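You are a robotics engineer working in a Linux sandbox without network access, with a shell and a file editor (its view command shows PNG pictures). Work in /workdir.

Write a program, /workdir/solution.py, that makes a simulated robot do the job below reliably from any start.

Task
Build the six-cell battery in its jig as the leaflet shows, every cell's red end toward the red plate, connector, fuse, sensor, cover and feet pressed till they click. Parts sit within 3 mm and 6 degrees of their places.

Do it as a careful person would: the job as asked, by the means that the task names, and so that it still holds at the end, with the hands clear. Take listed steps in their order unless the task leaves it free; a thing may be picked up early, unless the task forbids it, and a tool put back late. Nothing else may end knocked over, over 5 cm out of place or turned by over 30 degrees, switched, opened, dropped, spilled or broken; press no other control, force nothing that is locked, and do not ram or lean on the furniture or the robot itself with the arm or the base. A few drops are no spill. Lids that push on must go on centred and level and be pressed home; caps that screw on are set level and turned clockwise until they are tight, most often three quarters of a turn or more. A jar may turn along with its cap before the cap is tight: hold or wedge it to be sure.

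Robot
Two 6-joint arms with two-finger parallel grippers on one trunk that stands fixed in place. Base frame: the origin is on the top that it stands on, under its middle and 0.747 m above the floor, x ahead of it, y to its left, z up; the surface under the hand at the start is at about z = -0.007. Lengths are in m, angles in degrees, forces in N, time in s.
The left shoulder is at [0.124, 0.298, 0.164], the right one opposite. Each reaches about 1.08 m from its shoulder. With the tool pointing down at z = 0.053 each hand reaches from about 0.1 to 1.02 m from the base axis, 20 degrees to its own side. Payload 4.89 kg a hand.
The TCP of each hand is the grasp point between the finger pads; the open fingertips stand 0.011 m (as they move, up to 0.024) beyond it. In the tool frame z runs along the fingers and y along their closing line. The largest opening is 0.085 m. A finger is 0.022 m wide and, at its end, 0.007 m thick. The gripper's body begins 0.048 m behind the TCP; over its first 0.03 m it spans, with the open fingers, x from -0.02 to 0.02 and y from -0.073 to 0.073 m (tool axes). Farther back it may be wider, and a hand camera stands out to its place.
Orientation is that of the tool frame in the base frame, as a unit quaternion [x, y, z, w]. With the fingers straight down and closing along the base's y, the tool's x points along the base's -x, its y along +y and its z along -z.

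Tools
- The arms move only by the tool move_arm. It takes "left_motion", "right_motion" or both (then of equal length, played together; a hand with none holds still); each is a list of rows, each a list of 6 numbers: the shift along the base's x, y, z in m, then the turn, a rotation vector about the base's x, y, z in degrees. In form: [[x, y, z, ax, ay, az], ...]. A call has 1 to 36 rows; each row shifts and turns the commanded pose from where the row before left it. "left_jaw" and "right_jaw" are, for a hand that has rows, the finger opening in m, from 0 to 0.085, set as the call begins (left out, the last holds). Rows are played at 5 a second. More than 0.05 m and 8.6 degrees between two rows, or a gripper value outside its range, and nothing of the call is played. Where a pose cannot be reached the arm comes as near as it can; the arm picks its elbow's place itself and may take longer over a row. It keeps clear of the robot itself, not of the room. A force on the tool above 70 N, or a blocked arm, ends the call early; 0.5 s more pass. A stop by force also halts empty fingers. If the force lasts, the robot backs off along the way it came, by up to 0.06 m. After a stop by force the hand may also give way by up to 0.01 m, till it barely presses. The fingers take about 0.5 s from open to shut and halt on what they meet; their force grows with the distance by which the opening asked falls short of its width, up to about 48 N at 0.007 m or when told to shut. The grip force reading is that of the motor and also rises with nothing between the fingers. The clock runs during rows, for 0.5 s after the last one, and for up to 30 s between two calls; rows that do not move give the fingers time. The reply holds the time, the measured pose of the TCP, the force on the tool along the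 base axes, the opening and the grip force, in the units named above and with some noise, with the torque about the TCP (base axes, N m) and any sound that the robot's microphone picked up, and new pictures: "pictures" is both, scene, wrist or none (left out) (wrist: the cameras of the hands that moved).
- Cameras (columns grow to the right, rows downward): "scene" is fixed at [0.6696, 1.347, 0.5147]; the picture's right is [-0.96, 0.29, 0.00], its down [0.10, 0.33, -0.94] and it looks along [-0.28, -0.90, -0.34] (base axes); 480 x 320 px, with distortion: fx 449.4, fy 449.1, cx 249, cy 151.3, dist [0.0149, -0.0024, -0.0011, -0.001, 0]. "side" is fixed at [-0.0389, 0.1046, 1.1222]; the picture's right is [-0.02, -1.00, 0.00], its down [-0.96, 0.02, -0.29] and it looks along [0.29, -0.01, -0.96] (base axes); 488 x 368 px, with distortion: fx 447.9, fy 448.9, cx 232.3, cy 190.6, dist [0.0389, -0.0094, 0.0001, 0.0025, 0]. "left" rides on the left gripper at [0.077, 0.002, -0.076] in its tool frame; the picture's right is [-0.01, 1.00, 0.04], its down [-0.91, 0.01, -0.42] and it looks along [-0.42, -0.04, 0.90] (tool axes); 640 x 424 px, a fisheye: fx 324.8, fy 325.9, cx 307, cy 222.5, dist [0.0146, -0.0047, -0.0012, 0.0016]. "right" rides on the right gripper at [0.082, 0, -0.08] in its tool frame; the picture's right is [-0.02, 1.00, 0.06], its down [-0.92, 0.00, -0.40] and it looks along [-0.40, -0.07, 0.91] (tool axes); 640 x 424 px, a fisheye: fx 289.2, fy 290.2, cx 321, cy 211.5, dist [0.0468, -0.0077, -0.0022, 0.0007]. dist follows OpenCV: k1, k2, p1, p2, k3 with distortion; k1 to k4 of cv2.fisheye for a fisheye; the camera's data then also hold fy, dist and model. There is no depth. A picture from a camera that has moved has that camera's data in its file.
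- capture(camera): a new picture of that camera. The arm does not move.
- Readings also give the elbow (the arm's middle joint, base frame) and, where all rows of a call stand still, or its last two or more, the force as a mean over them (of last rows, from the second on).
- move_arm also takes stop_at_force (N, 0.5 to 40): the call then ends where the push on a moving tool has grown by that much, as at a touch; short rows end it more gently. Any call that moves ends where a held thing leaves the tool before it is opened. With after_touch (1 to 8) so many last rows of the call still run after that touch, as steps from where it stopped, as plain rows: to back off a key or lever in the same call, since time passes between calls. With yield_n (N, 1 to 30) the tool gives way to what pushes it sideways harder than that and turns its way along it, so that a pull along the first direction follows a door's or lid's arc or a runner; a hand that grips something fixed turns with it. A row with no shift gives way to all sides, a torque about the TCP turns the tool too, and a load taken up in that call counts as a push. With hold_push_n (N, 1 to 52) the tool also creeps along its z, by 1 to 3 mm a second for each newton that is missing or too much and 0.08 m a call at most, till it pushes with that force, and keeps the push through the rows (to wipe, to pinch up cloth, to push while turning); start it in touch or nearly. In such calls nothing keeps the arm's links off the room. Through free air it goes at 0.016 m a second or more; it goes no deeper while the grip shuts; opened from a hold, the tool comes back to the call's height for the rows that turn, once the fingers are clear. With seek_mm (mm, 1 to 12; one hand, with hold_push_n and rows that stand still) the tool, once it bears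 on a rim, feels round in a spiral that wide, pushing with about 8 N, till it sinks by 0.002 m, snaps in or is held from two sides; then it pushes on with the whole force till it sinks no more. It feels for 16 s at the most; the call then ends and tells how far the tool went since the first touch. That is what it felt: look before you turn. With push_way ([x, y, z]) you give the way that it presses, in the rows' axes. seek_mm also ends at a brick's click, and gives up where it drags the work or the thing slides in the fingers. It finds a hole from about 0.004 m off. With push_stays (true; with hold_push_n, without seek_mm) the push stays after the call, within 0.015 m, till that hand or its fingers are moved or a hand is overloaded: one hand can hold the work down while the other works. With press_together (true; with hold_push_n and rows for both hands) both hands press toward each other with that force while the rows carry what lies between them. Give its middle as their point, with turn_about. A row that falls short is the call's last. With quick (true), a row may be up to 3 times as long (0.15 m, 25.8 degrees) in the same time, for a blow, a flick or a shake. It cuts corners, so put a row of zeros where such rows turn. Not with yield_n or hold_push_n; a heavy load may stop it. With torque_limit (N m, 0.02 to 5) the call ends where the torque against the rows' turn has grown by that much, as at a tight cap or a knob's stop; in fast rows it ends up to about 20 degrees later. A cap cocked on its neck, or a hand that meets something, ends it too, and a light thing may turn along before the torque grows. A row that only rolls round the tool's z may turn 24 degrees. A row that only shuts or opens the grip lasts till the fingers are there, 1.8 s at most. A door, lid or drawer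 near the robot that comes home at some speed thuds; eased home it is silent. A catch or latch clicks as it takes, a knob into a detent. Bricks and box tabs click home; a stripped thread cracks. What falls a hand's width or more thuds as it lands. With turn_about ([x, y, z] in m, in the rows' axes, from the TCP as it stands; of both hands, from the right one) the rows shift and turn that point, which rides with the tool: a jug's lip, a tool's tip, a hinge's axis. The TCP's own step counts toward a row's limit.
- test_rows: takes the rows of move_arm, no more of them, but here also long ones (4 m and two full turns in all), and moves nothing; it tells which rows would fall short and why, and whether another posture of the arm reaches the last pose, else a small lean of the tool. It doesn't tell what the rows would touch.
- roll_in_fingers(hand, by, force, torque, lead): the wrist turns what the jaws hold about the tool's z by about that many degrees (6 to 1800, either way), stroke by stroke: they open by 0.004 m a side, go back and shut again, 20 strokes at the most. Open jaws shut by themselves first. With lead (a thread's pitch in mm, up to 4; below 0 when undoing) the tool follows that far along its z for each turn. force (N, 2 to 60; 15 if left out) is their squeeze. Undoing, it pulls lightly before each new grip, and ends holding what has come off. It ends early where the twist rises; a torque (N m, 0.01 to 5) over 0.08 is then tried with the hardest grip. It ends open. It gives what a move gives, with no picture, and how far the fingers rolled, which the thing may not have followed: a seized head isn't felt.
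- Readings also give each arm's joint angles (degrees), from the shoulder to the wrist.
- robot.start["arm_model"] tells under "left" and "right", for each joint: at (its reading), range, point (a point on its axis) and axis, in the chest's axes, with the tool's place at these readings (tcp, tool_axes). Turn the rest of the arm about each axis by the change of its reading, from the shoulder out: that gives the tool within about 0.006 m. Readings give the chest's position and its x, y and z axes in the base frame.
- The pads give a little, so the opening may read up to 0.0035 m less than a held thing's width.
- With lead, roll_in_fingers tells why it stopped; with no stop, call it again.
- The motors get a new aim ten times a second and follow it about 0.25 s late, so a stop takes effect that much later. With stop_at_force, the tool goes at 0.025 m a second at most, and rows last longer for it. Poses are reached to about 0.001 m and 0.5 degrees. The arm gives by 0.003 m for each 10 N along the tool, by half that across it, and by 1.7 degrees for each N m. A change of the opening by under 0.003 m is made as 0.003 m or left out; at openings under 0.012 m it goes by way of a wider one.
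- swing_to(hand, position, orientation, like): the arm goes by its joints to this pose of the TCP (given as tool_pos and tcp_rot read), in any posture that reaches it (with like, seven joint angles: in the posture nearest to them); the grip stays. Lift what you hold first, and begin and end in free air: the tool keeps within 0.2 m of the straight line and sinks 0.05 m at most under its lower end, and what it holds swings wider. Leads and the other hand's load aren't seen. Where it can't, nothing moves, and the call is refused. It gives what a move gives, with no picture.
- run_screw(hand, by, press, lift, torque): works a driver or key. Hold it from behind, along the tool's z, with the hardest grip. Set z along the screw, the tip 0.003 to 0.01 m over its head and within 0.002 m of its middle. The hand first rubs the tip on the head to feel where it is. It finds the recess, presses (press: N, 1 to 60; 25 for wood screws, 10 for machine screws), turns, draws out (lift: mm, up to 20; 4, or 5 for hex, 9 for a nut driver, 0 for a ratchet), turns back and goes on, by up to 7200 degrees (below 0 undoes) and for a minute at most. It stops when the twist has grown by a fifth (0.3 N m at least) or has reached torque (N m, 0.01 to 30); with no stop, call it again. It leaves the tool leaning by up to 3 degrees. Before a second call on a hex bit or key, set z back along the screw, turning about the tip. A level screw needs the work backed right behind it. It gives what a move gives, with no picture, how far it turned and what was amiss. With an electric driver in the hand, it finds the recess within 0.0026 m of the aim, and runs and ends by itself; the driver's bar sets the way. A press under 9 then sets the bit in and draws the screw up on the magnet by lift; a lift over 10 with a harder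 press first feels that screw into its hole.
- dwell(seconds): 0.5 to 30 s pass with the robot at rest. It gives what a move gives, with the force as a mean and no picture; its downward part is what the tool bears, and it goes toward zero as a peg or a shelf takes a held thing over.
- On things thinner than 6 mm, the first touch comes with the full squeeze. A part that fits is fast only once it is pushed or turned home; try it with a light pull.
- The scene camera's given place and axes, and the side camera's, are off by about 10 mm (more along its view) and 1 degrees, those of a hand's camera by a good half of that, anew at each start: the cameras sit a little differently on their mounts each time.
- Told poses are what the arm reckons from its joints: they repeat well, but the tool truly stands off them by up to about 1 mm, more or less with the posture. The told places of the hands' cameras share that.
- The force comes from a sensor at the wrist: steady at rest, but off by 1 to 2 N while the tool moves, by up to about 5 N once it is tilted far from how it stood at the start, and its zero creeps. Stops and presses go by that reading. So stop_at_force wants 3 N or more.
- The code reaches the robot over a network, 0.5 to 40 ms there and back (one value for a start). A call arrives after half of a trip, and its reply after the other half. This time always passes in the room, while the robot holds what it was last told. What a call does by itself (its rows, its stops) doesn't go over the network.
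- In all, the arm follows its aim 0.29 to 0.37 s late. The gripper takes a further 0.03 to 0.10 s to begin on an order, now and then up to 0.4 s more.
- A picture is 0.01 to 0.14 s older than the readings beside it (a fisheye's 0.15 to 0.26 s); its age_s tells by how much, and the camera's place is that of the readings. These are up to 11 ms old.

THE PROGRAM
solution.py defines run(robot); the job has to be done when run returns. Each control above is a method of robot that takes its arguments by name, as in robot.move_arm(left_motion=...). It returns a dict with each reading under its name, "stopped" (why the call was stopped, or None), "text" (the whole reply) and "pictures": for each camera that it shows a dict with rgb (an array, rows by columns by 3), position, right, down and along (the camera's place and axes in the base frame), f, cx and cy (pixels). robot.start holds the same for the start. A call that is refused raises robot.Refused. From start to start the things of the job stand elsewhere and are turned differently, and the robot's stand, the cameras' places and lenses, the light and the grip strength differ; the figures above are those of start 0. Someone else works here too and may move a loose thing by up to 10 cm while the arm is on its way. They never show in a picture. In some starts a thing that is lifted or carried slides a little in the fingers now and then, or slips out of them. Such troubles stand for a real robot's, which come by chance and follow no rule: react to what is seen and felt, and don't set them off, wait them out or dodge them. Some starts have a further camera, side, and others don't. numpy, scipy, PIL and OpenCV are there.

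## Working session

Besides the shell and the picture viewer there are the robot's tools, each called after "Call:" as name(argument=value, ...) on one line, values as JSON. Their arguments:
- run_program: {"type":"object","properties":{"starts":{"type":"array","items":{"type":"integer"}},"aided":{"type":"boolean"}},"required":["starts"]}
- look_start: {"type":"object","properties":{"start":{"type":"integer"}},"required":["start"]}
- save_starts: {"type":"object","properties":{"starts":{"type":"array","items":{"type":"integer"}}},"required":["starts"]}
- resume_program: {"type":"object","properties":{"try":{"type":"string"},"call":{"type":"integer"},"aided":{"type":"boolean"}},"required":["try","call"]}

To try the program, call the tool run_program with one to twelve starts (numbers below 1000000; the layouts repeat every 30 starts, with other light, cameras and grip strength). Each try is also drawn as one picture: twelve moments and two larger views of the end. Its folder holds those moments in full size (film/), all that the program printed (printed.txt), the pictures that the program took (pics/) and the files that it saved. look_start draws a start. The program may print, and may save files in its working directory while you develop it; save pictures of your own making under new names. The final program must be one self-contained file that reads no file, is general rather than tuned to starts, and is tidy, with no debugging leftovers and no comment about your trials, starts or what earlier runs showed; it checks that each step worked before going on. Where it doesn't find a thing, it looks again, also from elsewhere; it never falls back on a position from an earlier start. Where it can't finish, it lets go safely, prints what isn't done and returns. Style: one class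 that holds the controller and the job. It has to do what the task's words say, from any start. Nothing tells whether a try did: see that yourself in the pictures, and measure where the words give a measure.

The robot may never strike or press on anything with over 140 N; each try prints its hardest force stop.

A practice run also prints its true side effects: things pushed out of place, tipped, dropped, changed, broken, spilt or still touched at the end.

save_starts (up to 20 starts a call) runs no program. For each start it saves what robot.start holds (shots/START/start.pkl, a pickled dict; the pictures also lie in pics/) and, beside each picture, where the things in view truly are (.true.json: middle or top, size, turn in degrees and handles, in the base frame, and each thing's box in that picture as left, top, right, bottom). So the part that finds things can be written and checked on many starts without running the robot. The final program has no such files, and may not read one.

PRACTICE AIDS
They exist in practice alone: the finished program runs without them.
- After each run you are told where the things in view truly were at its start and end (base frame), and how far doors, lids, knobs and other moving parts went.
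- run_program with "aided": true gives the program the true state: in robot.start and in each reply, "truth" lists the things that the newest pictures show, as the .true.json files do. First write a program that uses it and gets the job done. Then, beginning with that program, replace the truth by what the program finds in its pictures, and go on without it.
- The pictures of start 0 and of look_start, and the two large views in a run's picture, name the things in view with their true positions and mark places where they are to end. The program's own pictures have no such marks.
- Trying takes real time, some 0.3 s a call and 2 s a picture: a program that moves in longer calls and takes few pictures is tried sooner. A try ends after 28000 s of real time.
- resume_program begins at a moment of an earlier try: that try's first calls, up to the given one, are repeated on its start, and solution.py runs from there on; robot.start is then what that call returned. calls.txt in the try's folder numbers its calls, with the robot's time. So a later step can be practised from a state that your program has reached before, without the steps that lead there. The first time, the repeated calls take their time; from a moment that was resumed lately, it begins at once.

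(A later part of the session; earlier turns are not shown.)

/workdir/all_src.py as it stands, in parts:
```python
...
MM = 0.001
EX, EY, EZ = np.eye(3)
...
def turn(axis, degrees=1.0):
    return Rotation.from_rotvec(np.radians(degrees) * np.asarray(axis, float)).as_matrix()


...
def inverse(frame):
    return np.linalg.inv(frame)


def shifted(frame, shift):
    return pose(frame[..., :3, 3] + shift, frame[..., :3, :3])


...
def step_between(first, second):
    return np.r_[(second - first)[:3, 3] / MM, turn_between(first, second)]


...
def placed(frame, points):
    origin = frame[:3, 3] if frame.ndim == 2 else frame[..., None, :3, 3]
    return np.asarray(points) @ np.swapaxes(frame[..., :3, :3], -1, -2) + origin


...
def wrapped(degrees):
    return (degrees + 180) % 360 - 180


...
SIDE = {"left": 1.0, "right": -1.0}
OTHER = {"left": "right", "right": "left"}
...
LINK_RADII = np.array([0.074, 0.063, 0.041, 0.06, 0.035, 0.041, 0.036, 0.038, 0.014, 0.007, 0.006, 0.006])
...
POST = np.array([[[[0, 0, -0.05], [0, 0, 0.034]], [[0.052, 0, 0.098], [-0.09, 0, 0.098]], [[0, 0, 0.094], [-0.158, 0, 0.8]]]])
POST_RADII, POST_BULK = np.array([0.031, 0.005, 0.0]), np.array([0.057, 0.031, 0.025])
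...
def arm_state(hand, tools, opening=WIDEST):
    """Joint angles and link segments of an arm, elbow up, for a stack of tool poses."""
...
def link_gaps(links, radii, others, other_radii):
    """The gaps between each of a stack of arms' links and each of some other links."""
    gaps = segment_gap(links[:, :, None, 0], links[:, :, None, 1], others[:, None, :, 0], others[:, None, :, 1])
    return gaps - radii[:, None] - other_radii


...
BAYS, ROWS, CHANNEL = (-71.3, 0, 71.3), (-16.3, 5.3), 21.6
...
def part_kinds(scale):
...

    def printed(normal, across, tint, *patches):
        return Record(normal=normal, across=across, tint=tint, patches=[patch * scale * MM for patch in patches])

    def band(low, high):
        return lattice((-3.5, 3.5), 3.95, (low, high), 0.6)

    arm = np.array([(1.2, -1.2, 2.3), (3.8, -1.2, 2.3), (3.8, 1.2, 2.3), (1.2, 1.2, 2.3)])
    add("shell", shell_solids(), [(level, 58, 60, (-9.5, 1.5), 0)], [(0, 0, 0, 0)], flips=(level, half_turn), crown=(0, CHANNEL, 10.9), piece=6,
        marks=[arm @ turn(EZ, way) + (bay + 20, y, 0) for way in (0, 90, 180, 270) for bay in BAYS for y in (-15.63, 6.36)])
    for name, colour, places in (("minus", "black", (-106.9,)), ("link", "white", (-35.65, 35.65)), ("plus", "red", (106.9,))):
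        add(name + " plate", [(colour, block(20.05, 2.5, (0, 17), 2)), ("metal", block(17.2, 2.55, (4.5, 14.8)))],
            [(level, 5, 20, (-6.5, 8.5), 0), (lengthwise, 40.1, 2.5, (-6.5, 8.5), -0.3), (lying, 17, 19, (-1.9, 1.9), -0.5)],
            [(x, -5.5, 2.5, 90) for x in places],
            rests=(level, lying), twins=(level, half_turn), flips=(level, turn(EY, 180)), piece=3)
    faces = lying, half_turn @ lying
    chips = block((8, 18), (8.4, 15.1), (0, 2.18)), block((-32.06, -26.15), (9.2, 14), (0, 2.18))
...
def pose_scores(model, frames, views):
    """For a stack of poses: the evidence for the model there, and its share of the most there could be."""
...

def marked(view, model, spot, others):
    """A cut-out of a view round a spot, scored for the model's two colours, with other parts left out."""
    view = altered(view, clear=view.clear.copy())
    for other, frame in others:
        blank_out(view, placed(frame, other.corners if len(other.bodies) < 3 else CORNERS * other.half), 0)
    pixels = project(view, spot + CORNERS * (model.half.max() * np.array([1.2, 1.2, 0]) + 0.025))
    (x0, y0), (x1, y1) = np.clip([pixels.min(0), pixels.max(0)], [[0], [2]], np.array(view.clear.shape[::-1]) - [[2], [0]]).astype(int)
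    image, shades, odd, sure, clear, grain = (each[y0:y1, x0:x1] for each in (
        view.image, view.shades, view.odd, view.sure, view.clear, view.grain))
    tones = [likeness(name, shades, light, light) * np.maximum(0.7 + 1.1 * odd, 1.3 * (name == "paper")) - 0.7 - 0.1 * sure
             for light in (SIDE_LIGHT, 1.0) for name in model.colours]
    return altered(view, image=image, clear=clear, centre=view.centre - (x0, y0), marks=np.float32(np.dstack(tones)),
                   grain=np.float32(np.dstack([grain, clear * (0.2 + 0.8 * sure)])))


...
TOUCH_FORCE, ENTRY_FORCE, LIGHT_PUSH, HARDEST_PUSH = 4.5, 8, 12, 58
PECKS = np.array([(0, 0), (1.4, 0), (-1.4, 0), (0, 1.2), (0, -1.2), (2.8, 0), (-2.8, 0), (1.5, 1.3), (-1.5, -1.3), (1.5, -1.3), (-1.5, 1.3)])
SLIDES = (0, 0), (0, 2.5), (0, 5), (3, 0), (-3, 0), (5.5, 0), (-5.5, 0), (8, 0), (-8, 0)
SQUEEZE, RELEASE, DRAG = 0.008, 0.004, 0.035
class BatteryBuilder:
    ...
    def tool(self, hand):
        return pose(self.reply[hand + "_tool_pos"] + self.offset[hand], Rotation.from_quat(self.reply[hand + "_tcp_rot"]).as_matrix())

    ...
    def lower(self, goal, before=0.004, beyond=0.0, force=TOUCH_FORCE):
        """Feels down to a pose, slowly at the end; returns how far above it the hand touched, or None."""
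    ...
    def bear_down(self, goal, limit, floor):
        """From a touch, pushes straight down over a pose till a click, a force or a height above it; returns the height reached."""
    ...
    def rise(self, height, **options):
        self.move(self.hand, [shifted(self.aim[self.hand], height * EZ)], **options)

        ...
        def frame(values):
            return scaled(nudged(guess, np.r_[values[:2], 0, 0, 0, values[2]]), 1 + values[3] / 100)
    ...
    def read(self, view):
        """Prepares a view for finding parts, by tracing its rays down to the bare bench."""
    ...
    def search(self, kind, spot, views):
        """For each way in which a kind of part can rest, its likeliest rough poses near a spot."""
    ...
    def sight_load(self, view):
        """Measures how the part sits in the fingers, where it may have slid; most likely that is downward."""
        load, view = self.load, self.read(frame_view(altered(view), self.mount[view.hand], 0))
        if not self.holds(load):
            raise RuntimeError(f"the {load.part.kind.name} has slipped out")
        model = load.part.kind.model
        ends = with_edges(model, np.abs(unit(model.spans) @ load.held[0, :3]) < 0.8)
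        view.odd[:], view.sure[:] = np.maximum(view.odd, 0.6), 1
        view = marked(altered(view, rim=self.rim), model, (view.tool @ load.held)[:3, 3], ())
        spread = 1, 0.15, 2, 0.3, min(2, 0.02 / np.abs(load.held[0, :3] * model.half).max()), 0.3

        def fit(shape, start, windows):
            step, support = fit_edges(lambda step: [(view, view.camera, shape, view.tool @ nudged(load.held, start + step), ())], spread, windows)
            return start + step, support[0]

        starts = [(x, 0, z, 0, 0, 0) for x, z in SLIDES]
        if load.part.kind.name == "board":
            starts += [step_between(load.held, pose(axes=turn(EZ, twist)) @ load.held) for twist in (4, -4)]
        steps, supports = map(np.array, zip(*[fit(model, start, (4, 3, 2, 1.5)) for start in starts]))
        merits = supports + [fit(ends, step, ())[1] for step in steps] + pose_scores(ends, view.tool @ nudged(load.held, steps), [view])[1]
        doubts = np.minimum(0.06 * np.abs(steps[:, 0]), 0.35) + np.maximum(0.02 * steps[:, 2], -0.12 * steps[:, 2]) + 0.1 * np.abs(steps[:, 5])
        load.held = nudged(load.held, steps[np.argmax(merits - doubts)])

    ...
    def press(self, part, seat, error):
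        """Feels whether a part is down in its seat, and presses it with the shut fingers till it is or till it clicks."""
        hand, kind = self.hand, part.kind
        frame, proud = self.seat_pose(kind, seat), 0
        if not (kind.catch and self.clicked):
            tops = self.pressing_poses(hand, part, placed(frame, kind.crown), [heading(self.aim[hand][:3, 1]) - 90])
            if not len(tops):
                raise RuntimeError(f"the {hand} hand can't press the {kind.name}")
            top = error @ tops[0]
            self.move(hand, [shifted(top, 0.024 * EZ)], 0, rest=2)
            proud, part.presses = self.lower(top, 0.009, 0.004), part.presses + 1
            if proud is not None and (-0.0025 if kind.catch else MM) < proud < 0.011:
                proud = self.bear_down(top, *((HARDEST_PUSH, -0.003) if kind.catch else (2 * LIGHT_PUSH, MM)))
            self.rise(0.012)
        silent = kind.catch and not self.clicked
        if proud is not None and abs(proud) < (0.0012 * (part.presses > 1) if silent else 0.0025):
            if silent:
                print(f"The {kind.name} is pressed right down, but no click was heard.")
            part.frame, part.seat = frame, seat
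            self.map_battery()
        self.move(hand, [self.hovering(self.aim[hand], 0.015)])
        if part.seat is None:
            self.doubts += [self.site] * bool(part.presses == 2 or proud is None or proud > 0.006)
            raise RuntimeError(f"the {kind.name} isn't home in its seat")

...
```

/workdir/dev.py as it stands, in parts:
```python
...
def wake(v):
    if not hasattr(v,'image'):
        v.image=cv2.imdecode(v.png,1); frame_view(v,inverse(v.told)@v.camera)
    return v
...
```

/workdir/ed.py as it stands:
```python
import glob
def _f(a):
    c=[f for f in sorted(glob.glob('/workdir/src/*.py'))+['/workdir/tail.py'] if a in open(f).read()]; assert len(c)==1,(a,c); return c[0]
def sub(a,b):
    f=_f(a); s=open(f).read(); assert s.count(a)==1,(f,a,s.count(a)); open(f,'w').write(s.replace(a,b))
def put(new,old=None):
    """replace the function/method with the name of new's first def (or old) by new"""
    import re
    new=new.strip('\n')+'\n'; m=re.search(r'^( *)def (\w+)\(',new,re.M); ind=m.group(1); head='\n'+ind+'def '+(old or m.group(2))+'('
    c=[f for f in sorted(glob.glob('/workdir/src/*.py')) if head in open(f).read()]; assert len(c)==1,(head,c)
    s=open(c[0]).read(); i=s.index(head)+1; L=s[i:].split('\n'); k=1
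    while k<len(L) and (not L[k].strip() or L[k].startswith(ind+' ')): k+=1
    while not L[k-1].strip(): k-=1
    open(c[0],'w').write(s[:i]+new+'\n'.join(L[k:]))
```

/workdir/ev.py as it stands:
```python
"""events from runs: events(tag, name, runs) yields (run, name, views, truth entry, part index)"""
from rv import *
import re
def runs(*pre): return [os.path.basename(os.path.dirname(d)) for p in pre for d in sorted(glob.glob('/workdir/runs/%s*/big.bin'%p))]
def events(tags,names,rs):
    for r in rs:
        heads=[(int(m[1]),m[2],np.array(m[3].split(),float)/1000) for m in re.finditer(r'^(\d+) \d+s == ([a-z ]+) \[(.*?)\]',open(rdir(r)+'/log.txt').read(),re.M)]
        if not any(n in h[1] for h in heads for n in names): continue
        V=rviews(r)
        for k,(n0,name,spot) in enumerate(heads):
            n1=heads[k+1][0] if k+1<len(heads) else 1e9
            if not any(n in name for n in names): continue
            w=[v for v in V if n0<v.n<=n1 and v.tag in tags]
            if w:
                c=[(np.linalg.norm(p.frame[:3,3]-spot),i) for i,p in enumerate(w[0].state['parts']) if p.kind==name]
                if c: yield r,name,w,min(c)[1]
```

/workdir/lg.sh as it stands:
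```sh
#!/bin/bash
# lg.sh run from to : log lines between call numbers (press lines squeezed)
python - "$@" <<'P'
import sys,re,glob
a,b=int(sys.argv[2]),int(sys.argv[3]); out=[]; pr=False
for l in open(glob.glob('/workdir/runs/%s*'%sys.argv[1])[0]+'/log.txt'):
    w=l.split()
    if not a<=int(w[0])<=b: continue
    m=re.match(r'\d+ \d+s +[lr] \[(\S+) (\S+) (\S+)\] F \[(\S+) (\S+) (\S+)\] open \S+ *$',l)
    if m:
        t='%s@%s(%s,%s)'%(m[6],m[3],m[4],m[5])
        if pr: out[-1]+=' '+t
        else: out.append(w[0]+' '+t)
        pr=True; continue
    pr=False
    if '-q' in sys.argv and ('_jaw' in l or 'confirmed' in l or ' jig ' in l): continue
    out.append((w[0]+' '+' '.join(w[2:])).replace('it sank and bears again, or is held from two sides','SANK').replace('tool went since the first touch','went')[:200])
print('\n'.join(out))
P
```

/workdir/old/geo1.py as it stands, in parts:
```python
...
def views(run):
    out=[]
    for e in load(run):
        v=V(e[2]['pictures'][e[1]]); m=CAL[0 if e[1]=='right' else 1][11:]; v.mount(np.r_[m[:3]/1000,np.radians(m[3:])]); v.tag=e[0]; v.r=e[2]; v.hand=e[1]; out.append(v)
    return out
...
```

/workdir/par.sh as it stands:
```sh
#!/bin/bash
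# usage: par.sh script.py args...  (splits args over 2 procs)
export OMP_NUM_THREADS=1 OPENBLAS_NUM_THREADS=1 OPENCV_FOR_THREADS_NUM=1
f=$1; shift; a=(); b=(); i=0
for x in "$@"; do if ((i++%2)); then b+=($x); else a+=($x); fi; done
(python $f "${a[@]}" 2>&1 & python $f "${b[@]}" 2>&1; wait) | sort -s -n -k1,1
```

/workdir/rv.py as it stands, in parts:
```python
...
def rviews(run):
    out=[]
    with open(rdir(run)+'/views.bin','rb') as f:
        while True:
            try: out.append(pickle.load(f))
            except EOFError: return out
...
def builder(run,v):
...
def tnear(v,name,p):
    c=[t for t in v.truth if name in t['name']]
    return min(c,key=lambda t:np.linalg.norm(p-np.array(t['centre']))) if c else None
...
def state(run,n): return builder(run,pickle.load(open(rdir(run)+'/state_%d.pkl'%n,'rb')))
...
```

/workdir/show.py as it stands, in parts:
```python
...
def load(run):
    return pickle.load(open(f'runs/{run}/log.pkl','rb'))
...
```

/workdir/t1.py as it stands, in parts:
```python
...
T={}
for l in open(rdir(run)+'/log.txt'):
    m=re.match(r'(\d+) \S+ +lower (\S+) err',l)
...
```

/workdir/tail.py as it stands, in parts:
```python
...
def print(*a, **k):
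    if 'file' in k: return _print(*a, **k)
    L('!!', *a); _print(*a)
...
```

```bash
cd /workdir && for r in $(cat good_runs.txt); do grep -H "!!" runs/$r/log.txt | grep -v "is built" | sed 's/runs\///; s/\/log.txt//' | cut -c1-110; done | grep -v "023_start104\|024_start119\|slipped out\|left the\|017_start52" | awk '{k=$1; sub(/:.*/,"",k); $1="";$2=""; c[k $0]++} END{for(x in c) print c[x], x}' | sort -k2 | cut -c1-130
```

```text
1 015_start44  !! Not fitted: minus plate, link plate, plus plate, board, connector, fuse, sensor, cell
1 015_start44  !! Stopping: the minus plate couldn't be fitted
4 015_start44  !! minus plate: no minus plate was found
1 015_start44  !! minus plate: the left arm can't go that way
12 015_start44  !! minus plate: the minus plate wasn't where it had been seen
4 015_start44  !! shell: the right arm can't go that way
3 015_start44  !! shell: there is no free way for the right arm
1 016_start32  !! Not fitted: fuse, sensor, cell, cover, foot
1 016_start32  !! Stopping: the fuse couldn't be fitted
18 016_start32  !! fuse: there is no free way for the left arm
1 016_start32  !! shell: the fingers didn't close on the shell
1 016_start33  !! foot: no hand can look there
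1 016_start33  !! foot: there is no free way for the left arm
1 016_start33  !! foot: there is no free way for the right arm
1 016_start33  !! plus plate: the right arm stopped short: stopped in row 12 (right hand): the force on
1 016_start33  !! sensor: the fingers didn't close on the sensor
1 016_start33  !! shell: the left arm stopped short: stopped in row 7 (left hand): the force on the tool
4 016_start36  !! board: no board was found
6 016_start36  !! board: the board wasn't where it had been seen
2 016_start36  !! cell: the cell has moved
2 016_start36  !! cell: the fingers didn't close on the cell
2 016_start36  !! cell: the left arm stopped short: stopped in row 11 (left hand): the held thing left
1 016_start36  !! cell: there is no way to take the cell
5 016_start36  !! fuse: the fuse didn't go into its seat
1 016_start36  !! fuse: the fuse wasn't where it had been seen
1 016_start36  !! link plate: the left arm stopped short: stopped in row 21 (left hand): the held thing
1 016_start48  !! Not fitted: foot
1 016_start48  !! Stopping: the foot couldn't be fitted
1 016_start48  !! board: the right arm stopped short: stopped in row 2 (right hand): the held thing left
1 016_start48  !! cell: the cell isn't home in its seat
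2 016_start48  !! cell: the left arm can't go that way
2 016_start48  !! cell: the right arm can't go that way
1 016_start48  !! foot: the foot wasn't where it had been seen
20 016_start48  !! foot: there is no way to take the foot
1 016_start48  !! link plate: the left arm stopped short: stopped in row 11 (left hand): the held thing
1 016_start48  !! link plate: the left arm stopped short: stopped in row 5 (left hand): the held thing l
1 016_start48  !! shell: the shell didn't go into its seat
1 017_start45  !! cell: a finger landed on something beside the cell
1 017_start45  !! fuse: the left arm stopped short: stopped in row 3 (left hand): the held thing left th
1 017_start46  !! connector: the left arm stopped short: stopped in row 20 (left hand): the held thing l
1 017_start50  !! connector: the left arm stopped short: stopped in row 6 (left hand): the held thing le
1 017_start53  !! fuse: the fingers didn't close on the fuse
1 017_start53  !! fuse: the fuse wasn't where it had been seen
3 017_start53  !! link plate: the left arm can't go that way
3 017_start53  !! link plate: the right arm can't go that way
1 017_start54  !! Not fitted: link plate, plus plate, board, connector, fuse, sensor, cell, cover, foot
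1 017_start54  !! Stopping: the link plate couldn't be fitted
21 017_start54  !! link plate: there is no way to take the link plate
1 017_start55  !! foot: the foot wasn't where it had been seen
1 019_start52  !! board: the right arm stopped short: stopped in row 2 (right hand): the held thing left
1 019_start52  !! link plate: the left arm stopped short: stopped in row 2 (left hand): the held thing l
3 019_start52  !! minus plate: the minus plate wasn't where it had been seen
1 019_start52  !! sensor: the right arm stopped short: stopped in row 17 (right hand): the held thing
1 019_start52  !! shell: no shell was found
1 019_start52  !! shell: the left arm stopped short: stopped in row 23 (left hand): the held thing left
1 019_start52  !! shell: the right arm stopped short: stopped in row 2 (right hand): the held thing left
1 019_start54  !! connector: the right arm stopped short: stopped in row 10 (right hand): the held thing
1 019_start56  !! cell: the cell wasn't where it had been seen
1 019_start56  !! cell: the fingers didn't close on the cell
2 019_start57  !! link plate: there is no free way for the right arm
1 019_start59  !! Not fitted: foot
1 019_start59  !! Stopping: the foot couldn't be fitted
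1 019_start59  !! foot: something lies where the foot was to go
1 019_start59  !! foot: the fingers didn't close on the foot
10 019_start59  !! foot: the foot isn't home in its seat
11 019_start59  !! foot: the foot wasn't where it had been seen
1 019_start59  !! foot: the left arm can't go that way
1 019_start59  !! foot: the right arm can't go that way
1 019_start59  !! sensor: the fingers didn't close on the sensor
1 019_start59  !! sensor: the sensor wasn't where it had been seen
1 020_start61  !! cell: the right arm stopped short: stopped in row 3 (right hand): the held thing left
1 020_start61  !! foot: the right arm stopped short: stopped in row 26 (right hand): the held thing lef
1 020_start61  !! minus plate: the left arm stopped short: stopped in row 12 (left hand): the held thing
1 020_start62  !! sensor: there is no free way for the left arm
1 020_start63  !! board: the board didn't go into its seat
1 020_start63  !! cell: the cell wasn't where it had been seen
1 020_start63  !! cell: the fingers didn't close on the cell
1 020_start63  !! fuse: the right arm stopped short: stopped in row 9 (right hand): the held thing left
1 020_start64  !! board: the board didn't go into its seat
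1 020_start64  !! board: the fingers didn't close on the board
1 020_start64  !! board: the left arm stopped short: stopped in row 16 (left hand): the held thing left
1 020_start64  !! board: the left arm stopped short: stopped in row 5 (left hand): the held thing left t
1 020_start64  !! board: the right arm stopped short: stopped in row 2 (right hand): the held thing left
1 020_start64  !! link plate: the left arm stopped short: stopped in row 2 (left hand): the held thing l
1 020_start64  !! link plate: the link plate wasn't where it had been seen
1 020_start64  !! link plate: the right arm stopped short: stopped in row 6 (right hand): the held thing
1 020_start65  !! foot: the left arm can't go that way
1 021_start67  !! cell: the cell wasn't where it had been seen
1 021_start67  !! cell: the fingers didn't close on the cell
1 021_start70  !! cell: the right arm can't go that way
1 021_start70  !! fuse: the left arm stopped short: stopped in row 15 (left hand): the held thing left t
1 021_start72  !! cover: the cover isn't home in its seat
1 021_start72  !! cover: the right arm stopped short: stopped in row 34 (right hand): the held thing le
1 021_start73  !! link plate: the fingers didn't close on the link plate
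2 021_start73  !! link plate: the left arm stopped short: stopped in row 11 (left hand): the held thing
1 021_start73  !! link plate: the link plate wasn't where it had been seen
1 021_start73  !! link plate: the right arm stopped short: stopped in row 3 (right hand): the held thing
1 023_start68  !! plus plate: there is no free way for the right arm
1 023_start76  !! cell: the right arm stopped short: stopped in row 23 (right hand): the held thing left
1 023_start77  !! connector: the connector wasn't where it had been seen
1 023_start77  !! connector: the fingers didn't close on the connector
1 023_start77  !! foot: there is no free way for the left arm
1 023_start77  !! minus plate: a finger landed on something beside the minus plate
1 023_start79  !! cell: the right arm stopped short: stopped in row 10 (right hand): the held thing le
1 023_start79  !! foot: the fingers didn't close on the foot
1 023_start79  !! foot: the foot wasn't where it had been seen
1 023_start79  !! link plate: the left arm stopped short: stopped in row 3 (left hand): the held thing l
1 023_start79  !! shell: the left arm stopped short: stopped in row 5 (left hand): the held thing left t
1 024_start103  !! cell: the right arm stopped short: stopped in row 24 (right hand): the held thing l
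2 024_start103  !! link plate: the fingers didn't close on the link plate
1 024_start103  !! link plate: the left arm stopped short: stopped in row 3 (left hand): the held thing
4 024_start78  !! cell: the left arm can't go that way
5 024_start78  !! cell: the right arm can't go that way
```

```bash
cd /workdir && python - <<'E'
from rv import *
V=rviews('024_start119')
for v in V:
    if v.n in (97,100,103,109): print(v.n,[t for t in v.truth if 'shell' in t['name']])
E
```

```text
97 [{'name': 'battery shell', 'centre': [0.322, 0.374, 0.01], 'size': [0.232, 0.06, 0.02], 'yaw': -98.0, 'tilt': 0, 'foot_top_z': [0.001, 0.02]}]
100 [{'name': 'battery shell', 'centre': [0.322, 0.374, 0.01], 'size': [0.232, 0.06, 0.02], 'yaw': -98.0, 'tilt': 0, 'foot_top_z': [0.001, 0.02]}]
103 [{'name': 'battery shell', 'centre': [0.322, 0.374, 0.01], 'size': [0.232, 0.06, 0.02], 'yaw': -98.0, 'tilt': 0, 'foot_top_z': [0.001, 0.02]}]
109 [{'name': 'battery shell', 'centre': [0.318, 0.344, 0.01], 'size': [0.232, 0.06, 0.02], 'yaw': -98.0, 'tilt': 0, 'foot_top_z': [0.001, 0.02]}]
```

```bash
cd /workdir && cat > t_proud.py <<'E'
import re,glob,collections,numpy as np
D=collections.defaultdict(list)
for r in open('good_runs.txt').read().split():
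    if r<'019': continue
    L=open('runs/%s/log.txt'%r).read().split('\n'); name=None; blocks=[]
    for l in L:
        m=re.search(r'== ([a-z ]+) \[',l)
        if m: blocks.append([m[1],l.split()[0],[]])
        elif blocks: blocks[-1][2].append(l)
    for name,n,b in blocks:
        k=[i for i,l in enumerate(b) if 'ft_jaw 0 ' in l or 'ht_jaw 0 ' in l]
        j=[i for i,l in enumerate(b) if re.search(r's jig \[',l)]
        if not j: continue
        lo=[(i,re.search(r'lower (\S+)',l)[1]) for i,l in enumerate(b) if ' lower ' in l and i>j[0]]
        rel=[i for i,l in enumerate(b) if '_jaw' in l and i>j[0]]
        if not rel: continue
        ins=[x for i,x in lo if i<rel[0]]; pr=[x for i,x in lo if i>rel[0]]
        D[name].append((r,n,ins,pr))
for name,v in D.items():
    print(name,len(v))
    f=lambda x:-9 if x=='None' else float(x)
    print('  entry',np.percentile([f(x[2][-1]) for x in v if x[2]],[0,5,25,50,75,95,100]).round(1),'pecks',collections.Counter(len(x[2]) for x in v).most_common())
    p=[f(x[3][0]) for x in v if x[3]]
    if p: print('  press',len(p),np.percentile(p,[0,5,25,50,75,95,100]).round(1),[(x[0][2:3]+x[0][9:],x[1],x[3][0]) for x in v if x[3] and abs(f(x[3][0]))>1.3 and name in('shell','cell','board') or 'plate' in name and x[3] and abs(f(x[3][0]))>1.3][:14])
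E
python t_proud.py; cat mkload.py t_load.py
```

```text
from ev import *
for r in runs(*sys.argv[1:]):
    out=[]
    for v in rviews(r):
        l=v.state['load']
        if l and v.tag in('insert','set_down','hand_over','sight_load','offer'):
            name=v.state['parts'][l.part].kind; t=tnear(v,name,(v.tool@l.held)[:3,3])
            if t and np.linalg.norm(t['centre']-(v.tool@l.held)[:3,3])<.025: out.append((name,v,t))
    pickle.dump(out,open('cases/%s.load'%r,'wb')); print(r,len(out),end='; ')
from rv import *
half=int(sys.argv[1]); names=os.environ.get('N','').split(','); errs={}; t0=time.time()
for f in sorted(glob.glob('cases/%s*.load'%os.environ.get('R','')))[half::2]:
    r=os.path.basename(f)[:-5]
    for name,v,t in pickle.load(open(f,'rb')):
        if not any(n in name for n in names): continue
        B=builder(r,v); wake(v); B.holds=lambda p:True; out=[]; true=placed(inverse(v.tool),np.array(t['centre']))
        h0=inverse(B.load.grasp); tilt=np.degrees(np.arccos(np.clip((v.tool@h0)[2,2],-1,1)))
        if name!='cell' and abs(tilt-t['tilt'])>11: continue
        if np.abs(true-h0[:3,3]).max()>.0015: h0[[0,2],3]=true[[0,2]]
        for d in ((0,0,0),(0,0,-3),(5,0,0),(-5,0,0)):
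            B.load.held=shifted(h0,np.array(d)*MM); B.sight_load(v); out.append(step_between(shifted(h0,true-h0[:3,3]),B.load.held))
        out=np.array(out); errs.setdefault(name,[]).append(np.abs(out[:,0]))
        if abs(out[0,0])>1.6 or abs(out[1,0])>2.2 or abs(out[0,5])>1.5 or abs(out[0,4])>4 and name!='cell': print(r,v.n,v.tag,name,'x err',out[:,0].round(1),'z',out[:2,2].round(1),'rot',out[:2,4].round(),'tilt',t['tilt'],'twist',out[:,5].round())
print(999,'%.0fs'%(time.time()-t0),' '.join('%s %s/%d'%(n[:5],(np.array(e)>2).sum(0),len(e)) for n,e in errs.items()))
```

```bash
cd /workdir && cat > t_moves.py <<'E'
"""moves of the thing aimed at, at failed picks"""
from rv import *
import re
R=open('good_runs.txt').read().split()
for k,run in enumerate(R):
    if k%2!=int(sys.argv[1]) or run in('023_start104','024_start119','017_start52'): continue
    ev=[(int(l.split()[0]),re.search(r"(?:close on|beside) the (.*)",l)[1].strip()) for l in open('runs/%s/log.txt'%run) if "didn't close" in l or 'finger landed' in l]
    if not ev: continue
    V=rviews(run)
    for n,name in ev:
        a=[v for v in V if v.n<=n][-1]; u=tnear(a,name,a.tool[:3,3]*[1,1,0])
        for b in [v for v in V if v.n>n][:5]:
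            c=[t for t in b.truth if name in t['name'] and not any(np.linalg.norm(np.subtract(t['centre'],w['centre']))<.002 for w in a.truth if w is not u)]
            if c and u:
                t=min(c,key=lambda t:np.linalg.norm(np.subtract(t['centre'],u['centre'])))
                d=turn(EZ,-u['yaw'])@np.subtract(t['centre'],u['centre'])*1000
                print(k,run,n,name,d.round(),np.linalg.norm(d).round(),'dyaw',wrapped(t['yaw']-u['yaw']),u['tilt'],t['tilt']); break
E
./par.sh t_moves.py 0 1
```

```text
0 016_start32 98 shell [ 34. -19.   0.] 39.0 dyaw -1.0 0 0
1 016_start33 560 sensor [-0.  1.  0.] 1.0 dyaw -2.0 43 0
3 016_start36 2433 cell [0. 0. 0.] 0.0 dyaw -1.0 41 41
3 016_start36 2480 cell [ 4. -2. -1.] 4.0 dyaw 6.0 41 37
6 017_start45 892 cell [0. 0. 0.] 0.0 dyaw 0.0 37 37
10 017_start53 597 fuse [81. 47.  0.] 94.0 dyaw 1.0 90 90
15 019_start56 890 cell [ 70. -20.   0.] 73.0 dyaw 0.0 0 53
18 019_start59 555 sensor [-27.  75.   0.] 80.0 dyaw -5.0 90 90
22 020_start63 968 cell [-79.   5.   0.] 80.0 dyaw 0.0 0 23
23 020_start64 474 board [ 2. -2.  0.] 2.0 dyaw -10.0 100 100
26 021_start67 745 cell [23. 58.  0.] 63.0 dyaw 101.0 0 31
30 021_start73 239 link plate [-65. -44.  -4.] 78.0 dyaw 72.0 94 90
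34 023_start77 194 minus plate [0. 0. 0.] 0.0 dyaw 0.0 90 90
34 023_start77 476 connector [10. 61.  0.] 62.0 dyaw -1.0 90 90
37 024_start103 298 link plate [-3.  2.  0.] 3.0 dyaw 0.0 94 94
37 024_start103 349 link plate [0. 0. 0.] 0.0 dyaw 0.0 90 90
```

```bash
cd /workdir && sed -i "s/r's jig \\\\\[/r's  jig \\\\[/" t_proud.py && python t_proud.py
```

```text
shell 29
  entry [-9.  -9.   0.9  1.1  1.3  1.5  3.4] pecks [(1, 28), (12, 1)]
  press 29 [0.3 0.4 0.6 0.7 1.  1.3 3.7] [('4119', '94', '3.7')]
minus plate 27
  entry [-9. -9. -9. -9. -9. -9. -9.] pecks [(1, 24), (2, 2), (9, 1)]
  press 27 [-1.3 -1.3 -1.1 -0.8 -0.5 -0.2 -0.1] []
link plate 57
  entry [-9.  -9.  -9.  -9.  -9.  -0.8  1.2] pecks [(1, 40), (2, 15), (4, 1), (0, 1)]
  press 56 [-1.6 -1.  -0.8 -0.6 -0.5 -0.1  0.1] [('170', '229', '-1.6')]
plus plate 28
  entry [-9. -9. -9. -9. -9. -9. -9.] pecks [(1, 24), (2, 3), (8, 1)]
  press 28 [-1.5 -1.5 -1.3 -1.1 -0.8 -0.3  0. ] [('952', '641', '-1.4'), ('956', '267', '-1.4'), ('170', '272', '-1.5'), ('4103', '459', '-1.4'), ('478', '373', '-1.5'), ('480', '284', '-1.4')]
board 30
  entry [-9.  -9.  -9.  -9.  -9.   2.5  2.8] pecks [(1, 20), (4, 2), (2, 2), (3, 2), (21, 1), (25, 1), (5, 1), (9, 1)]
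  press 28 [-0.7 -0.7 -0.6 -0.4 -0.3 -0.   0. ] []
connector 28
  entry [-9.  -0.5  3.2  5.   5.7  6.5  7.3] pecks [(1, 27), (4, 1)]
fuse 28
  entry [-9.  -9.  -9.   3.8  5.2  6.1  6.9] pecks [(1, 28)]
  press 5 [1.6 1.6 1.7 4.8 5.9 7.3 7.6] []
sensor 28
  entry [-9.  -9.  -9.  -9.  -9.   4.2  5.7] pecks [(1, 23), (2, 3), (3, 1), (4, 1)]
  press 5 [0.2 0.3 0.8 1.  1.1 1.3 1.3] []
cell 168
  entry [-9. -9. -9. -9. -9. -9. -9.] pecks [(1, 168)]
  press 168 [-1.5 -1.  -0.7 -0.5 -0.3  0.   0.4] [('958', '598', '-1.5'), ('061', '773', '-1.4'), ('170', '980', '-1.5')]
cover 28
  entry [1.2 1.2 2.  2.3 2.5 2.7 7.8] pecks [(1, 27), (6, 1)]
  press 4 [1.6 1.6 1.8 2.  2.3 2.5 2.5] []
foot 56
  entry [-9.  -9.  -9.  -9.   1.6  2.6  5.3] pecks [(1, 52), (2, 1), (6, 1), (4, 1), (3, 1)]
  press 17 [1.8 1.9 2.3 2.4 2.4 3.4 7.2] []
```

```bash
cd /workdir && python - <<'E'
from ed import *
sub('''def marked(view, model, spot, others):''','''def best_shift(model, frame, way, views):
    """How far along a direction, in millimetres, a model has to be shifted to agree best with the views."""
    length = np.abs(way @ frame[:3, :3]) @ model.half / MM
    shifts = np.arange(-length - 10, length + 10, 0.7)
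    return shifts[pose_scores(model, shifted(frame, np.outer(shifts * MM, way)), views)[1].argmax()]


def marked(view, model, spot, others):''')
sub('''        starts = [(x, 0, z, 0, 0, 0) for x, z in SLIDES]
''','''        far = best_shift(ends, view.tool @ load.held, view.tool[:3, 0], [view])
        starts = [(x, 0, z, 0, 0, 0) for x, z in SLIDES + [(far, 0)] * int(abs(far) > 20)]
''')
sub("SLIDES = (0, 0), (0, 2.5), (0, 5), (3, 0), (-3, 0), (5.5, 0), (-5.5, 0), (8, 0), (-8, 0)","SLIDES = [(0, 0), (0, 2.5), (0, 5), (3, 0), (-3, 0), (5.5, 0), (-5.5, 0), (8, 0), (-8, 0)]")
E
ls cases | sed 's/_start.*\./ /' | sort | uniq -c; cat ev.py | head -20
(python mkload.py 020 021 & python mkload.py 023 024; wait)
cat > t_far.py <<'E'
from rv import *
half=int(sys.argv[1]); errs={}; t0=time.time()
for f in sorted(glob.glob('cases/02*.load'))[half::2]:
    r=os.path.basename(f)[:-5]
    for name,v,t in pickle.load(open(f,'rb')):
        if name in('foot','fuse','sensor'): continue
        B=builder(r,v); wake(v); B.holds=lambda p:True; out=[]; true=placed(inverse(v.tool),np.array(t['centre']))
        h0=inverse(B.load.grasp); tilt=np.degrees(np.arccos(np.clip((v.tool@h0)[2,2],-1,1)))
        if name!='cell' and abs(tilt-t['tilt'])>11: continue
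        ln=np.abs(h0[0,:3])@B.load.part.kind.model.half/MM
        if ln<13: continue
        if np.abs(true-h0[:3,3]).max()>.0015: h0[[0,2],3]=true[[0,2]]
        for d in [0]+[d for d in (29,-29,45,-45,80,-80) if abs(d)<ln+10]:
            B.load.held=shifted(h0,d*EX*MM); B.sight_load(v); out.append(step_between(shifted(h0,true-h0[:3,3]),B.load.held))
        out=np.array(out); errs.setdefault(name,[]).append(np.r_[np.abs(out[:,0]),[0]*7][:7])
        if abs(out[0,0])>2.6 or name in('shell','cover') and np.abs(out[:,0]).max()>2: print(0,r,v.n,v.tag,name,'x err',out[:,0].round(1))
print(999,'%.0fs'%(time.time()-t0),' '.join('%s %s/%d'%(n[:5],(np.array(e)>2).sum(0),len(e)) for n,e in errs.items()))
E
./par.sh t_far.py 0 1
```

```text
     11 000 pkl
      3 013 load
      3 013 pkl
      8 015 load
      8 015 pkl
      6 016 pkl
      7 017 pkl
      6 019 load
      6 019 pkl
      7 020 load
      1 cand0.bin
      1 cand1.bin
      1 faces.bin
      1 kind0.bin
      1 kind1.bin
      1 let.bin
      1 res0.bin
      1 res1.bin
      1 sup0.bin
      1 sup1.bin
"""events from runs: events(tag, name, runs) yields (run, name, views, truth entry, part index)"""
from rv import *
import re
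def runs(*pre): return [os.path.basename(os.path.dirname(d)) for p in pre for d in sorted(glob.glob('/workdir/runs/%s*/big.bin'%p))]
def events(tags,names,rs):
    for r in rs:
        heads=[(int(m[1]),m[2],np.array(m[3].split(),float)/1000) for m in re.finditer(r'^(\d+) \d+s == ([a-z ]+) \[(.*?)\]',open(rdir(r)+'/log.txt').read(),re.M)]
        if not any(n in h[1] for h in heads for n in names): continue
        V=rviews(r)
        for k,(n0,name,spot) in enumerate(heads):
            n1=heads[k+1][0] if k+1<len(heads) else 1e9
            if not any(n in name for n in names): continue
            w=[v for v in V if n0<v.n<=n1 and v.tag in tags]
            if w:
                c=[(np.linalg.norm(p.frame[:3,3]-spot),i) for i,p in enumerate(w[0].state['parts']) if p.kind==name]
                if c: yield r,name,w,min(c)[1]
020_start60 20; 020_start61 18; 020_start62 20; 020_start63 23; 020_start64 25; 020_start65 19; 020_start66 22; 021_start67 22; 021_start70 22; 021_start71 20; 021_start72 24; 021_start73 23; 023_start104 31; 023_start68 20; 023_start76 19; 023_start77 23; 023_start79 27; 024_start103 23; 024_start104 22; 024_start119 1; 024_start78 21; 024_start80 20; 024_start82 21; 0 020_start61 116 insert shell x err [ -0.6  29.2 -30.   44.    7.2  78.9  12.1]
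0 020_start61 936 insert cover x err [ -0.7  29.9 -29.1 -69.1 -45.   80.4 -80. ]
0 020_start63 113 insert shell x err [  0.1  29.9 -28.9  45.7  39.2  80.1   0.1]
0 020_start65 111 insert shell x err [  0.1  29.  -29.   45.6 -46.1  71.2   7.5]
0 021_start67 114 insert shell x err [ 0.4 30.2 45.  45.   6.4 76.2 16.8]
0 021_start71 144 insert shell x err [ 0.1 28.8 34.1 44.9 34.1 80.  34.1]
0 021_start73 147 insert shell x err [ 0.1 29.  12.9 44.7 13.  80.  19.5]
0 023_start68 115 insert shell x err [  0.   30.  -29.4  44.   36.1  74.4  24.5]
0 023_start68 945 insert cover x err [-1.  -0.3 -4.6 -0.9 -0.9 -0.9 -0.9]
0 023_start77 121 insert shell x err [ 0.2 31.   7.8 45.7  7.8 76.   5.7]
0 023_start77 1104 insert cover x err [ 0.3  0.4  0.4 -3.4  0.3 -3.4  0.3]
0 024_start103 157 insert shell x err [-0.  28.9 33.6 43.9 33.6 80.3 33.7]
0 024_start103 1206 insert cover x err [ -0.2 -10.2 -27.9  44.1 -48.4  79.1  -5.4]
0 024_start80 125 insert shell x err [ -0.1  28.4 -29.6  44.5 -45.5  79.2  38.1]
0 020_start60 135 insert shell x err [ -0.3  29.2 -28.3  45.  -45.2  80.  -80.4]
0 020_start62 113 insert shell x err [  0.3  30.5 -28.3  45.1  10.5  80.6   7.5]
0 020_start64 113 insert shell x err [  0.4  30.6 -28.8  45.5 -44.8  76.2 -80.5]
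0 020_start66 110 insert shell x err [ -0.   29.1 -28.7  45.1  14.5  79.9  14.5]
0 021_start70 119 insert shell x err [  1.   29.9 -27.9  46.4  35.3  81.1   8.2]
0 021_start70 1056 insert cover x err [  0.2   0.3   0.3   0.3  -4.3   0.3 -11.5]
0 021_start72 113 insert shell x err [ 0.4 29.8 36.9 45.3 36.9 71.7 36.8]
0 021_start72 1026 insert cover x err [ -0.7  23.9 -30.2  44.1 -46.8  78.1 -81.7]
0 023_start104 114 insert shell x err [-0.1 -0.  -0.  45.8 -0.  79.4 -0. ]
0 023_start76 121 insert shell x err [ -0.2  29.7 -30.5  44.8 -45.5  75.5  -0.1]
0 023_start79 149 insert shell x err [ -0.   28.9 -28.7  45.    7.5   7.4   7.4]
0 023_start79 525 insert board x err [-39.3  28.1 -29.4  44.2 -45.1]
0 023_start79 1154 insert cover x err [-0.2 -1.2 -1.2 -1.2 -1.2 81.1 -0.2]
0 024_start104 115 insert shell x err [  0.2  29.1 -28.8  46.  -44.5  79.7   2.6]
0 024_start78 155 insert shell x err [ -0.5  27.7 -30.1  44.7  34.1  79.3  34.9]
0 024_start78 1174 insert cover x err [  0.5   0.5   0.6   0.5  73.2 167.6 -78.1]
0 024_start82 120 insert shell x err [  0.5  31.5 -28.1  47.  -44.4  77.4   8.5]
0 024_start82 1037 insert cover x err [-0.3 -0.2  0.3 -0.2  2.2 -0.2 -0.2]
999 162s shell [ 0 10 10 10 10 10  9]/10 link  [ 0  0 12  0  0  0  0]/21 plus  [0 0 0 0 0 0 0]/10 board [ 0 13 12 13 12  0  0]/13 conne [0 0 0 0 0 0 0]/8 cover [0 2 3 3 2 3 2]/10 minus [0 1 1 0 0 0 0]/12 cell [0 0 0 0 0 0 0]/5
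999 197s shell [ 0 11 11 12 11 12 10]/12 minus [0 0 1 0 0 0 0]/14 link  [0 0 9 0 0 0 0]/26 plus  [0 0 0 0 0 0 0]/12 board [ 1 13 14 12 13  0  0]/18 conne [0 0 0 0 0 0 0]/13 cover [0 1 1 1 4 3 3]/12 cell [0 1 1 0 0 0 0]/4
```

```bash
cd /workdir && cp old/src_024/* src/ && python - <<'E'
from ed import *
sub('''            if proud is not None and (-0.0025 if kind.catch else MM) < proud < 0.011:
                proud = self.bear_down(top, *((HARDEST_PUSH, -0.003) if kind.catch else (2 * LIGHT_PUSH, MM)))
            self.rise(0.012)
''','''            if proud is not None and kind.catch and -0.0025 < proud < 0.011:
                proud = self.bear_down(top, HARDEST_PUSH, -0.003)
            elif proud is not None and 0.0015 < proud < 0.011:
                self.bear_down(top, 2 * LIGHT_PUSH, MM)
                self.rise(0.012)
                proud = self.lower(top, 0.009, 0.004)
            self.rise(0.012)
''')
sub("crown=(0, CHANNEL, 10.9)","crown=(0, CHANNEL, 10.7)")
E
grep -n "can't go" runs/024_start78/log.txt | head -3; ./lg.sh 024_start78 880 1090 -q | cut -c1-330
```

```text
192:719 937s !! cell: the right arm can't go that way
200:739 964s !! cell: the left arm can't go that way
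220:802 1040s !! cell: the right arm can't go that way
882 == cell [172.2 -370.4 7] wall 1123
891 examined up [0.1 -0 1] est-true [0.1 0.4 0.1] yaw 0 tilt 6
891 plan left seat 1 w 63/75 tilt 46>0 tip [-0 1.8 1.8] [323.5 -54 16.7]
899 test left hand would fall short: row 2 (row 2: the arm would meet the robot's body; short by 0.007 m and 0.0 degrees; no clear posture reaches the last pose from here; it does with the tool turned
899 !! cell: the left arm can't go that way
902 == cell [171 -371.2 7.1] wall 1145
914 examined up [0.1 0 1] est-true [-0.7 0.4 0] yaw -0 tilt 6
914 plan right seat 1 w 63/75 tilt 60>15 tip [-0 -0.4 4.4] [323.5 -54 16.7]
922 test right hand would fall short: row 2 (row 2: the arm would meet the robot's body; short by 0.006 m and 0.0 degrees; no clear posture reaches the last pose from here; it does with the tool turne
922 !! cell: the right arm can't go that way
925 == cell [172 -370.7 7] wall 1169
934 examined up [0.1 -0 1] est-true [0.1 0.3 0.2] yaw -0 tilt 6
934 plan right seat 1 w 63/75 tilt 60>15 tip [-0 2.1 3.5] [323.5 -54 16.7]
942 lower None err [0.2 0.9 1.6]
951 load [0 0 1.1 -0 -0 0] sup None est-true [-0 0.4 -0.4] yaw 0 tilt 45
955 lower None err [0.1 0.7 1]
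966 lower -0.6 err [0.2 0.3 -0.6]
970 == cell [235.4 -494.3 8.1] wall 1215
979 examined up [0 0 1] est-true [1.1 -0.7 0] yaw 0 tilt 0
979 plan right seat 2 w 63/75 tilt 30>0 tip [0 -2 -0.5] [317 -123 16.7]
987 lower None err [0.1 0 -0.1]
996 load [-0 -0 0.9 -0 -0.1 0] sup None est-true [0.1 0.2 -0.1] yaw 0 tilt 30
1000 lower None err [-0 -0.1 -0.1]
1009 lower -0.4 err [0 -0.2 -0.4]
1013 == cell [301.8 -544.9 4] wall 1257
1022 examined up [-0 -0 1] est-true [0.6 -0 0] yaw 0 tilt 0
1022 plan right seat 3 w 63/75 tilt 1>0 tip [0 0 0.7] [309.6 16.5 16.7]
1030 lower None err [-0.2 -0 -0.2]
1039 load [-0.5 -0.1 0.2 0.1 -0.1 -0.1] sup None est-true [-0.2 -0.4 0.1] yaw 0 tilt 1
1043 lower None err [0.5 -0.3 -0.1]
1052 lower -0.7 err [0.4 -0.1 -0.7]
1056 == cell [388.9 -335.4 10] wall 1300
1065 examined up [-0 0 1] est-true [0.9 0.9 0] yaw 0 tilt 0
1065 plan right seat 4 w 63/75 tilt 1>0 tip [0 0 0.7] [303.1 -52.5 16.7]
1073 lower None err [-0.1 0.2 0.4]
1083 load [-0.5 -0.1 0.3 0 -0.1 -0.1] sup None est-true [-0.4 -0 -0.4] yaw 0 tilt 2
1087 lower None err [0.2 0.2 0.1]
```

```bash
cd /workdir && python - <<'E'
from ed import *
sub("crown=(0, CHANNEL, 10.7)","crown=(0, CHANNEL, 10.9)")
E
./lg.sh 024_start78 695 880 -q | grep -v "examined\|!!" | cut -c1-150; python - <<'E'
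from rv import *
B=state('024_start78',970)
for h in SIDE:
    for t,o,c in B.refused[h]:
        j,l=arm_state(h,t,.075)
        g=link_gaps(l[:,5:],LINK_RADII[5:],np.concatenate([l[:,:3],arm_state(OTHER[h],o)[1][:,:3],POST],1),np.r_[LINK_RADII[:3],LINK_RADII[:3],POST_RADII])[0]
        print(h,(t[:3,3]*1000).round(),'z',t[:3,2].round(2),'x',t[:3,0].round(1),c,'gap %.0f'%(g.min()*1000),np.unravel_index(g.argmin(),g.shape),j.round())
E
```

```text
696 9@42(-1,-0)
698 r [332.2 -122.6 40.8] F [-0 1 12] open 7.8/52 {'heard': 'snap'}
705 == cell [172.4 -371 7.3] wall 941
714 plan right seat 0 w 63/75 tilt 38>7 tip [0 -1.2 1.7] [330.3 14.5 16.7]
719 test right hand would fall short: row 2 (row 2: the arm would meet the robot's body; short by 0.02 m and 0.0 degrees; no clear posture reaches the
722 == cell [171.9 -370.3 7] wall 958
731 plan left seat 0 w 63/75 tilt 30>0 tip [-0 0.3 0.5] [330.3 14.5 16.7]
739 test left hand would fall short: row 2 (row 2: the arm would meet the robot's body; short by 0.021 m and 0.0 degrees; no clear posture reaches the
742 == cell [416.7 -249.9 10] wall 980
751 plan right seat 0 w 63/75 tilt 1>0 tip [0 0 0.7] [330.3 14.5 16.7]
762 lower None err [-0.1 -0.1 0.1]
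771 load [-0.6 -0.1 0.3 -0 -0 0] sup None est-true [-0.2 0.9 -0.3] yaw -0 tilt 2
775 lower None err [0.2 -0.4 -0]
784 lower -0.7 err [0.6 0.3 -0.7]
788 == cell [171.1 -371 7.1] wall 1024
797 plan right seat 1 w 63/75 tilt 38>7 tip [0 -1.2 1.7] [323.5 -54 16.7]
802 test right hand would fall short: row 2 (row 2: the arm would meet the robot's body; short by 0.019 m and 0.0 degrees; no clear posture reaches th
805 == cell [172.3 -370.4 7.2] wall 1041
814 plan left seat 1 w 63/75 tilt 37>7 tip [0 -1.2 1.7] [323.5 -54 16.7]
822 test left hand would fall short: row 2 (row 2: the arm would meet the robot's body; short by 0.018 m and 0.0 degrees; no clear posture reaches the
825 == cell [171.5 -370.6 7.1] wall 1061
837 plan left seat 1 w 63/69 tilt 16>0 tip [-0 4.4 0.8] [323.5 -54 16.7]
842 test left hand would fall short: row 2 (row 2: the arm would meet the robot's body; short by 0.023 m and 0.0 degrees; no clear posture reaches the
845 == cell [171.3 -370.5 7.3] wall 1082
854 plan right seat 1 w 63/75 tilt 38>7 tip [0 -1.2 1.7] [323.5 -54 16.7]
862 test right hand would fall short: row 2 (row 2: the arm would meet the robot's body; short by 0.02 m and 0.0 degrees; no clear posture reaches the
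865 == cell [172.2 -370 7.2] wall 1105
874 plan right seat 1 w 63/75 tilt 37>7 tip [0 -1.2 1.7] [323.5 -54 16.7]
879 test right hand would fall short: row 2 (row 2: the arm would meet the robot's body; short by 0.02 m and 0.0 degrees; no clear posture reaches the
left [ 174. -362.   45.] z [-0.18 -0.47 -0.86] x [ 0.5  0.7 -0.5] False gap 29 (np.int64(6), np.int64(3)) [[ 65.  43.  89. 154.  69. -52.]]
left [ 175. -362.   45.] z [-0.24 -0.56 -0.79] x [-0.4 -0.7  0.6] False gap 29 (np.int64(5), np.int64(3)) [[ 64.  43.  92. 162.  62. 128.]]
left [ 174. -362.   47.] z [-0.04 -0.27 -0.96] x [ 0.5  0.8 -0.2] False gap 31 (np.int64(6), np.int64(3)) [[ 70.  43.  80. 137.  83. -51.]]
left [ 177. -358.   43.] z [-0.32 -0.65 -0.69] x [ 0.4  0.6 -0.7] False gap 33 (np.int64(6), np.int64(3)) [[ 61.  45.  95. 171.  54. -53.]]
right [ 175. -361.   45.] z [-0.24 -0.56 -0.79] x [ 0.5  0.7 -0.6] False gap 30 (np.int64(6), np.int64(0)) [[ 17. -18. 155. 110. 118. 146.]]
right [ 176. -361.   45.] z [-0.24 -0.57 -0.79] x [-0.4 -0.7  0.6] False gap 30 (np.int64(5), np.int64(0)) [[ 18. -18. 155. 110. 118. -33.]]
right [ 176. -361.   45.] z [-0.23 -0.57 -0.79] x [ 0.4  0.7 -0.6] False gap 30 (np.int64(6), np.int64(0)) [[ 18. -18. 155. 110. 118. 147.]]
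right [ 175. -361.   45.] z [-0.23 -0.56 -0.79] x [-0.4 -0.7  0.6] False gap 29 (np.int64(5), np.int64(0)) [[ 18. -19. 155. 111. 118. -34.]]
right [ 179. -357.   42.] z [-0.4  -0.77 -0.5 ] x [-0.3 -0.4  0.9] False gap 33 (np.int64(5), np.int64(0)) [[ 25.   7. 144.  97. 122. -14.]]
```

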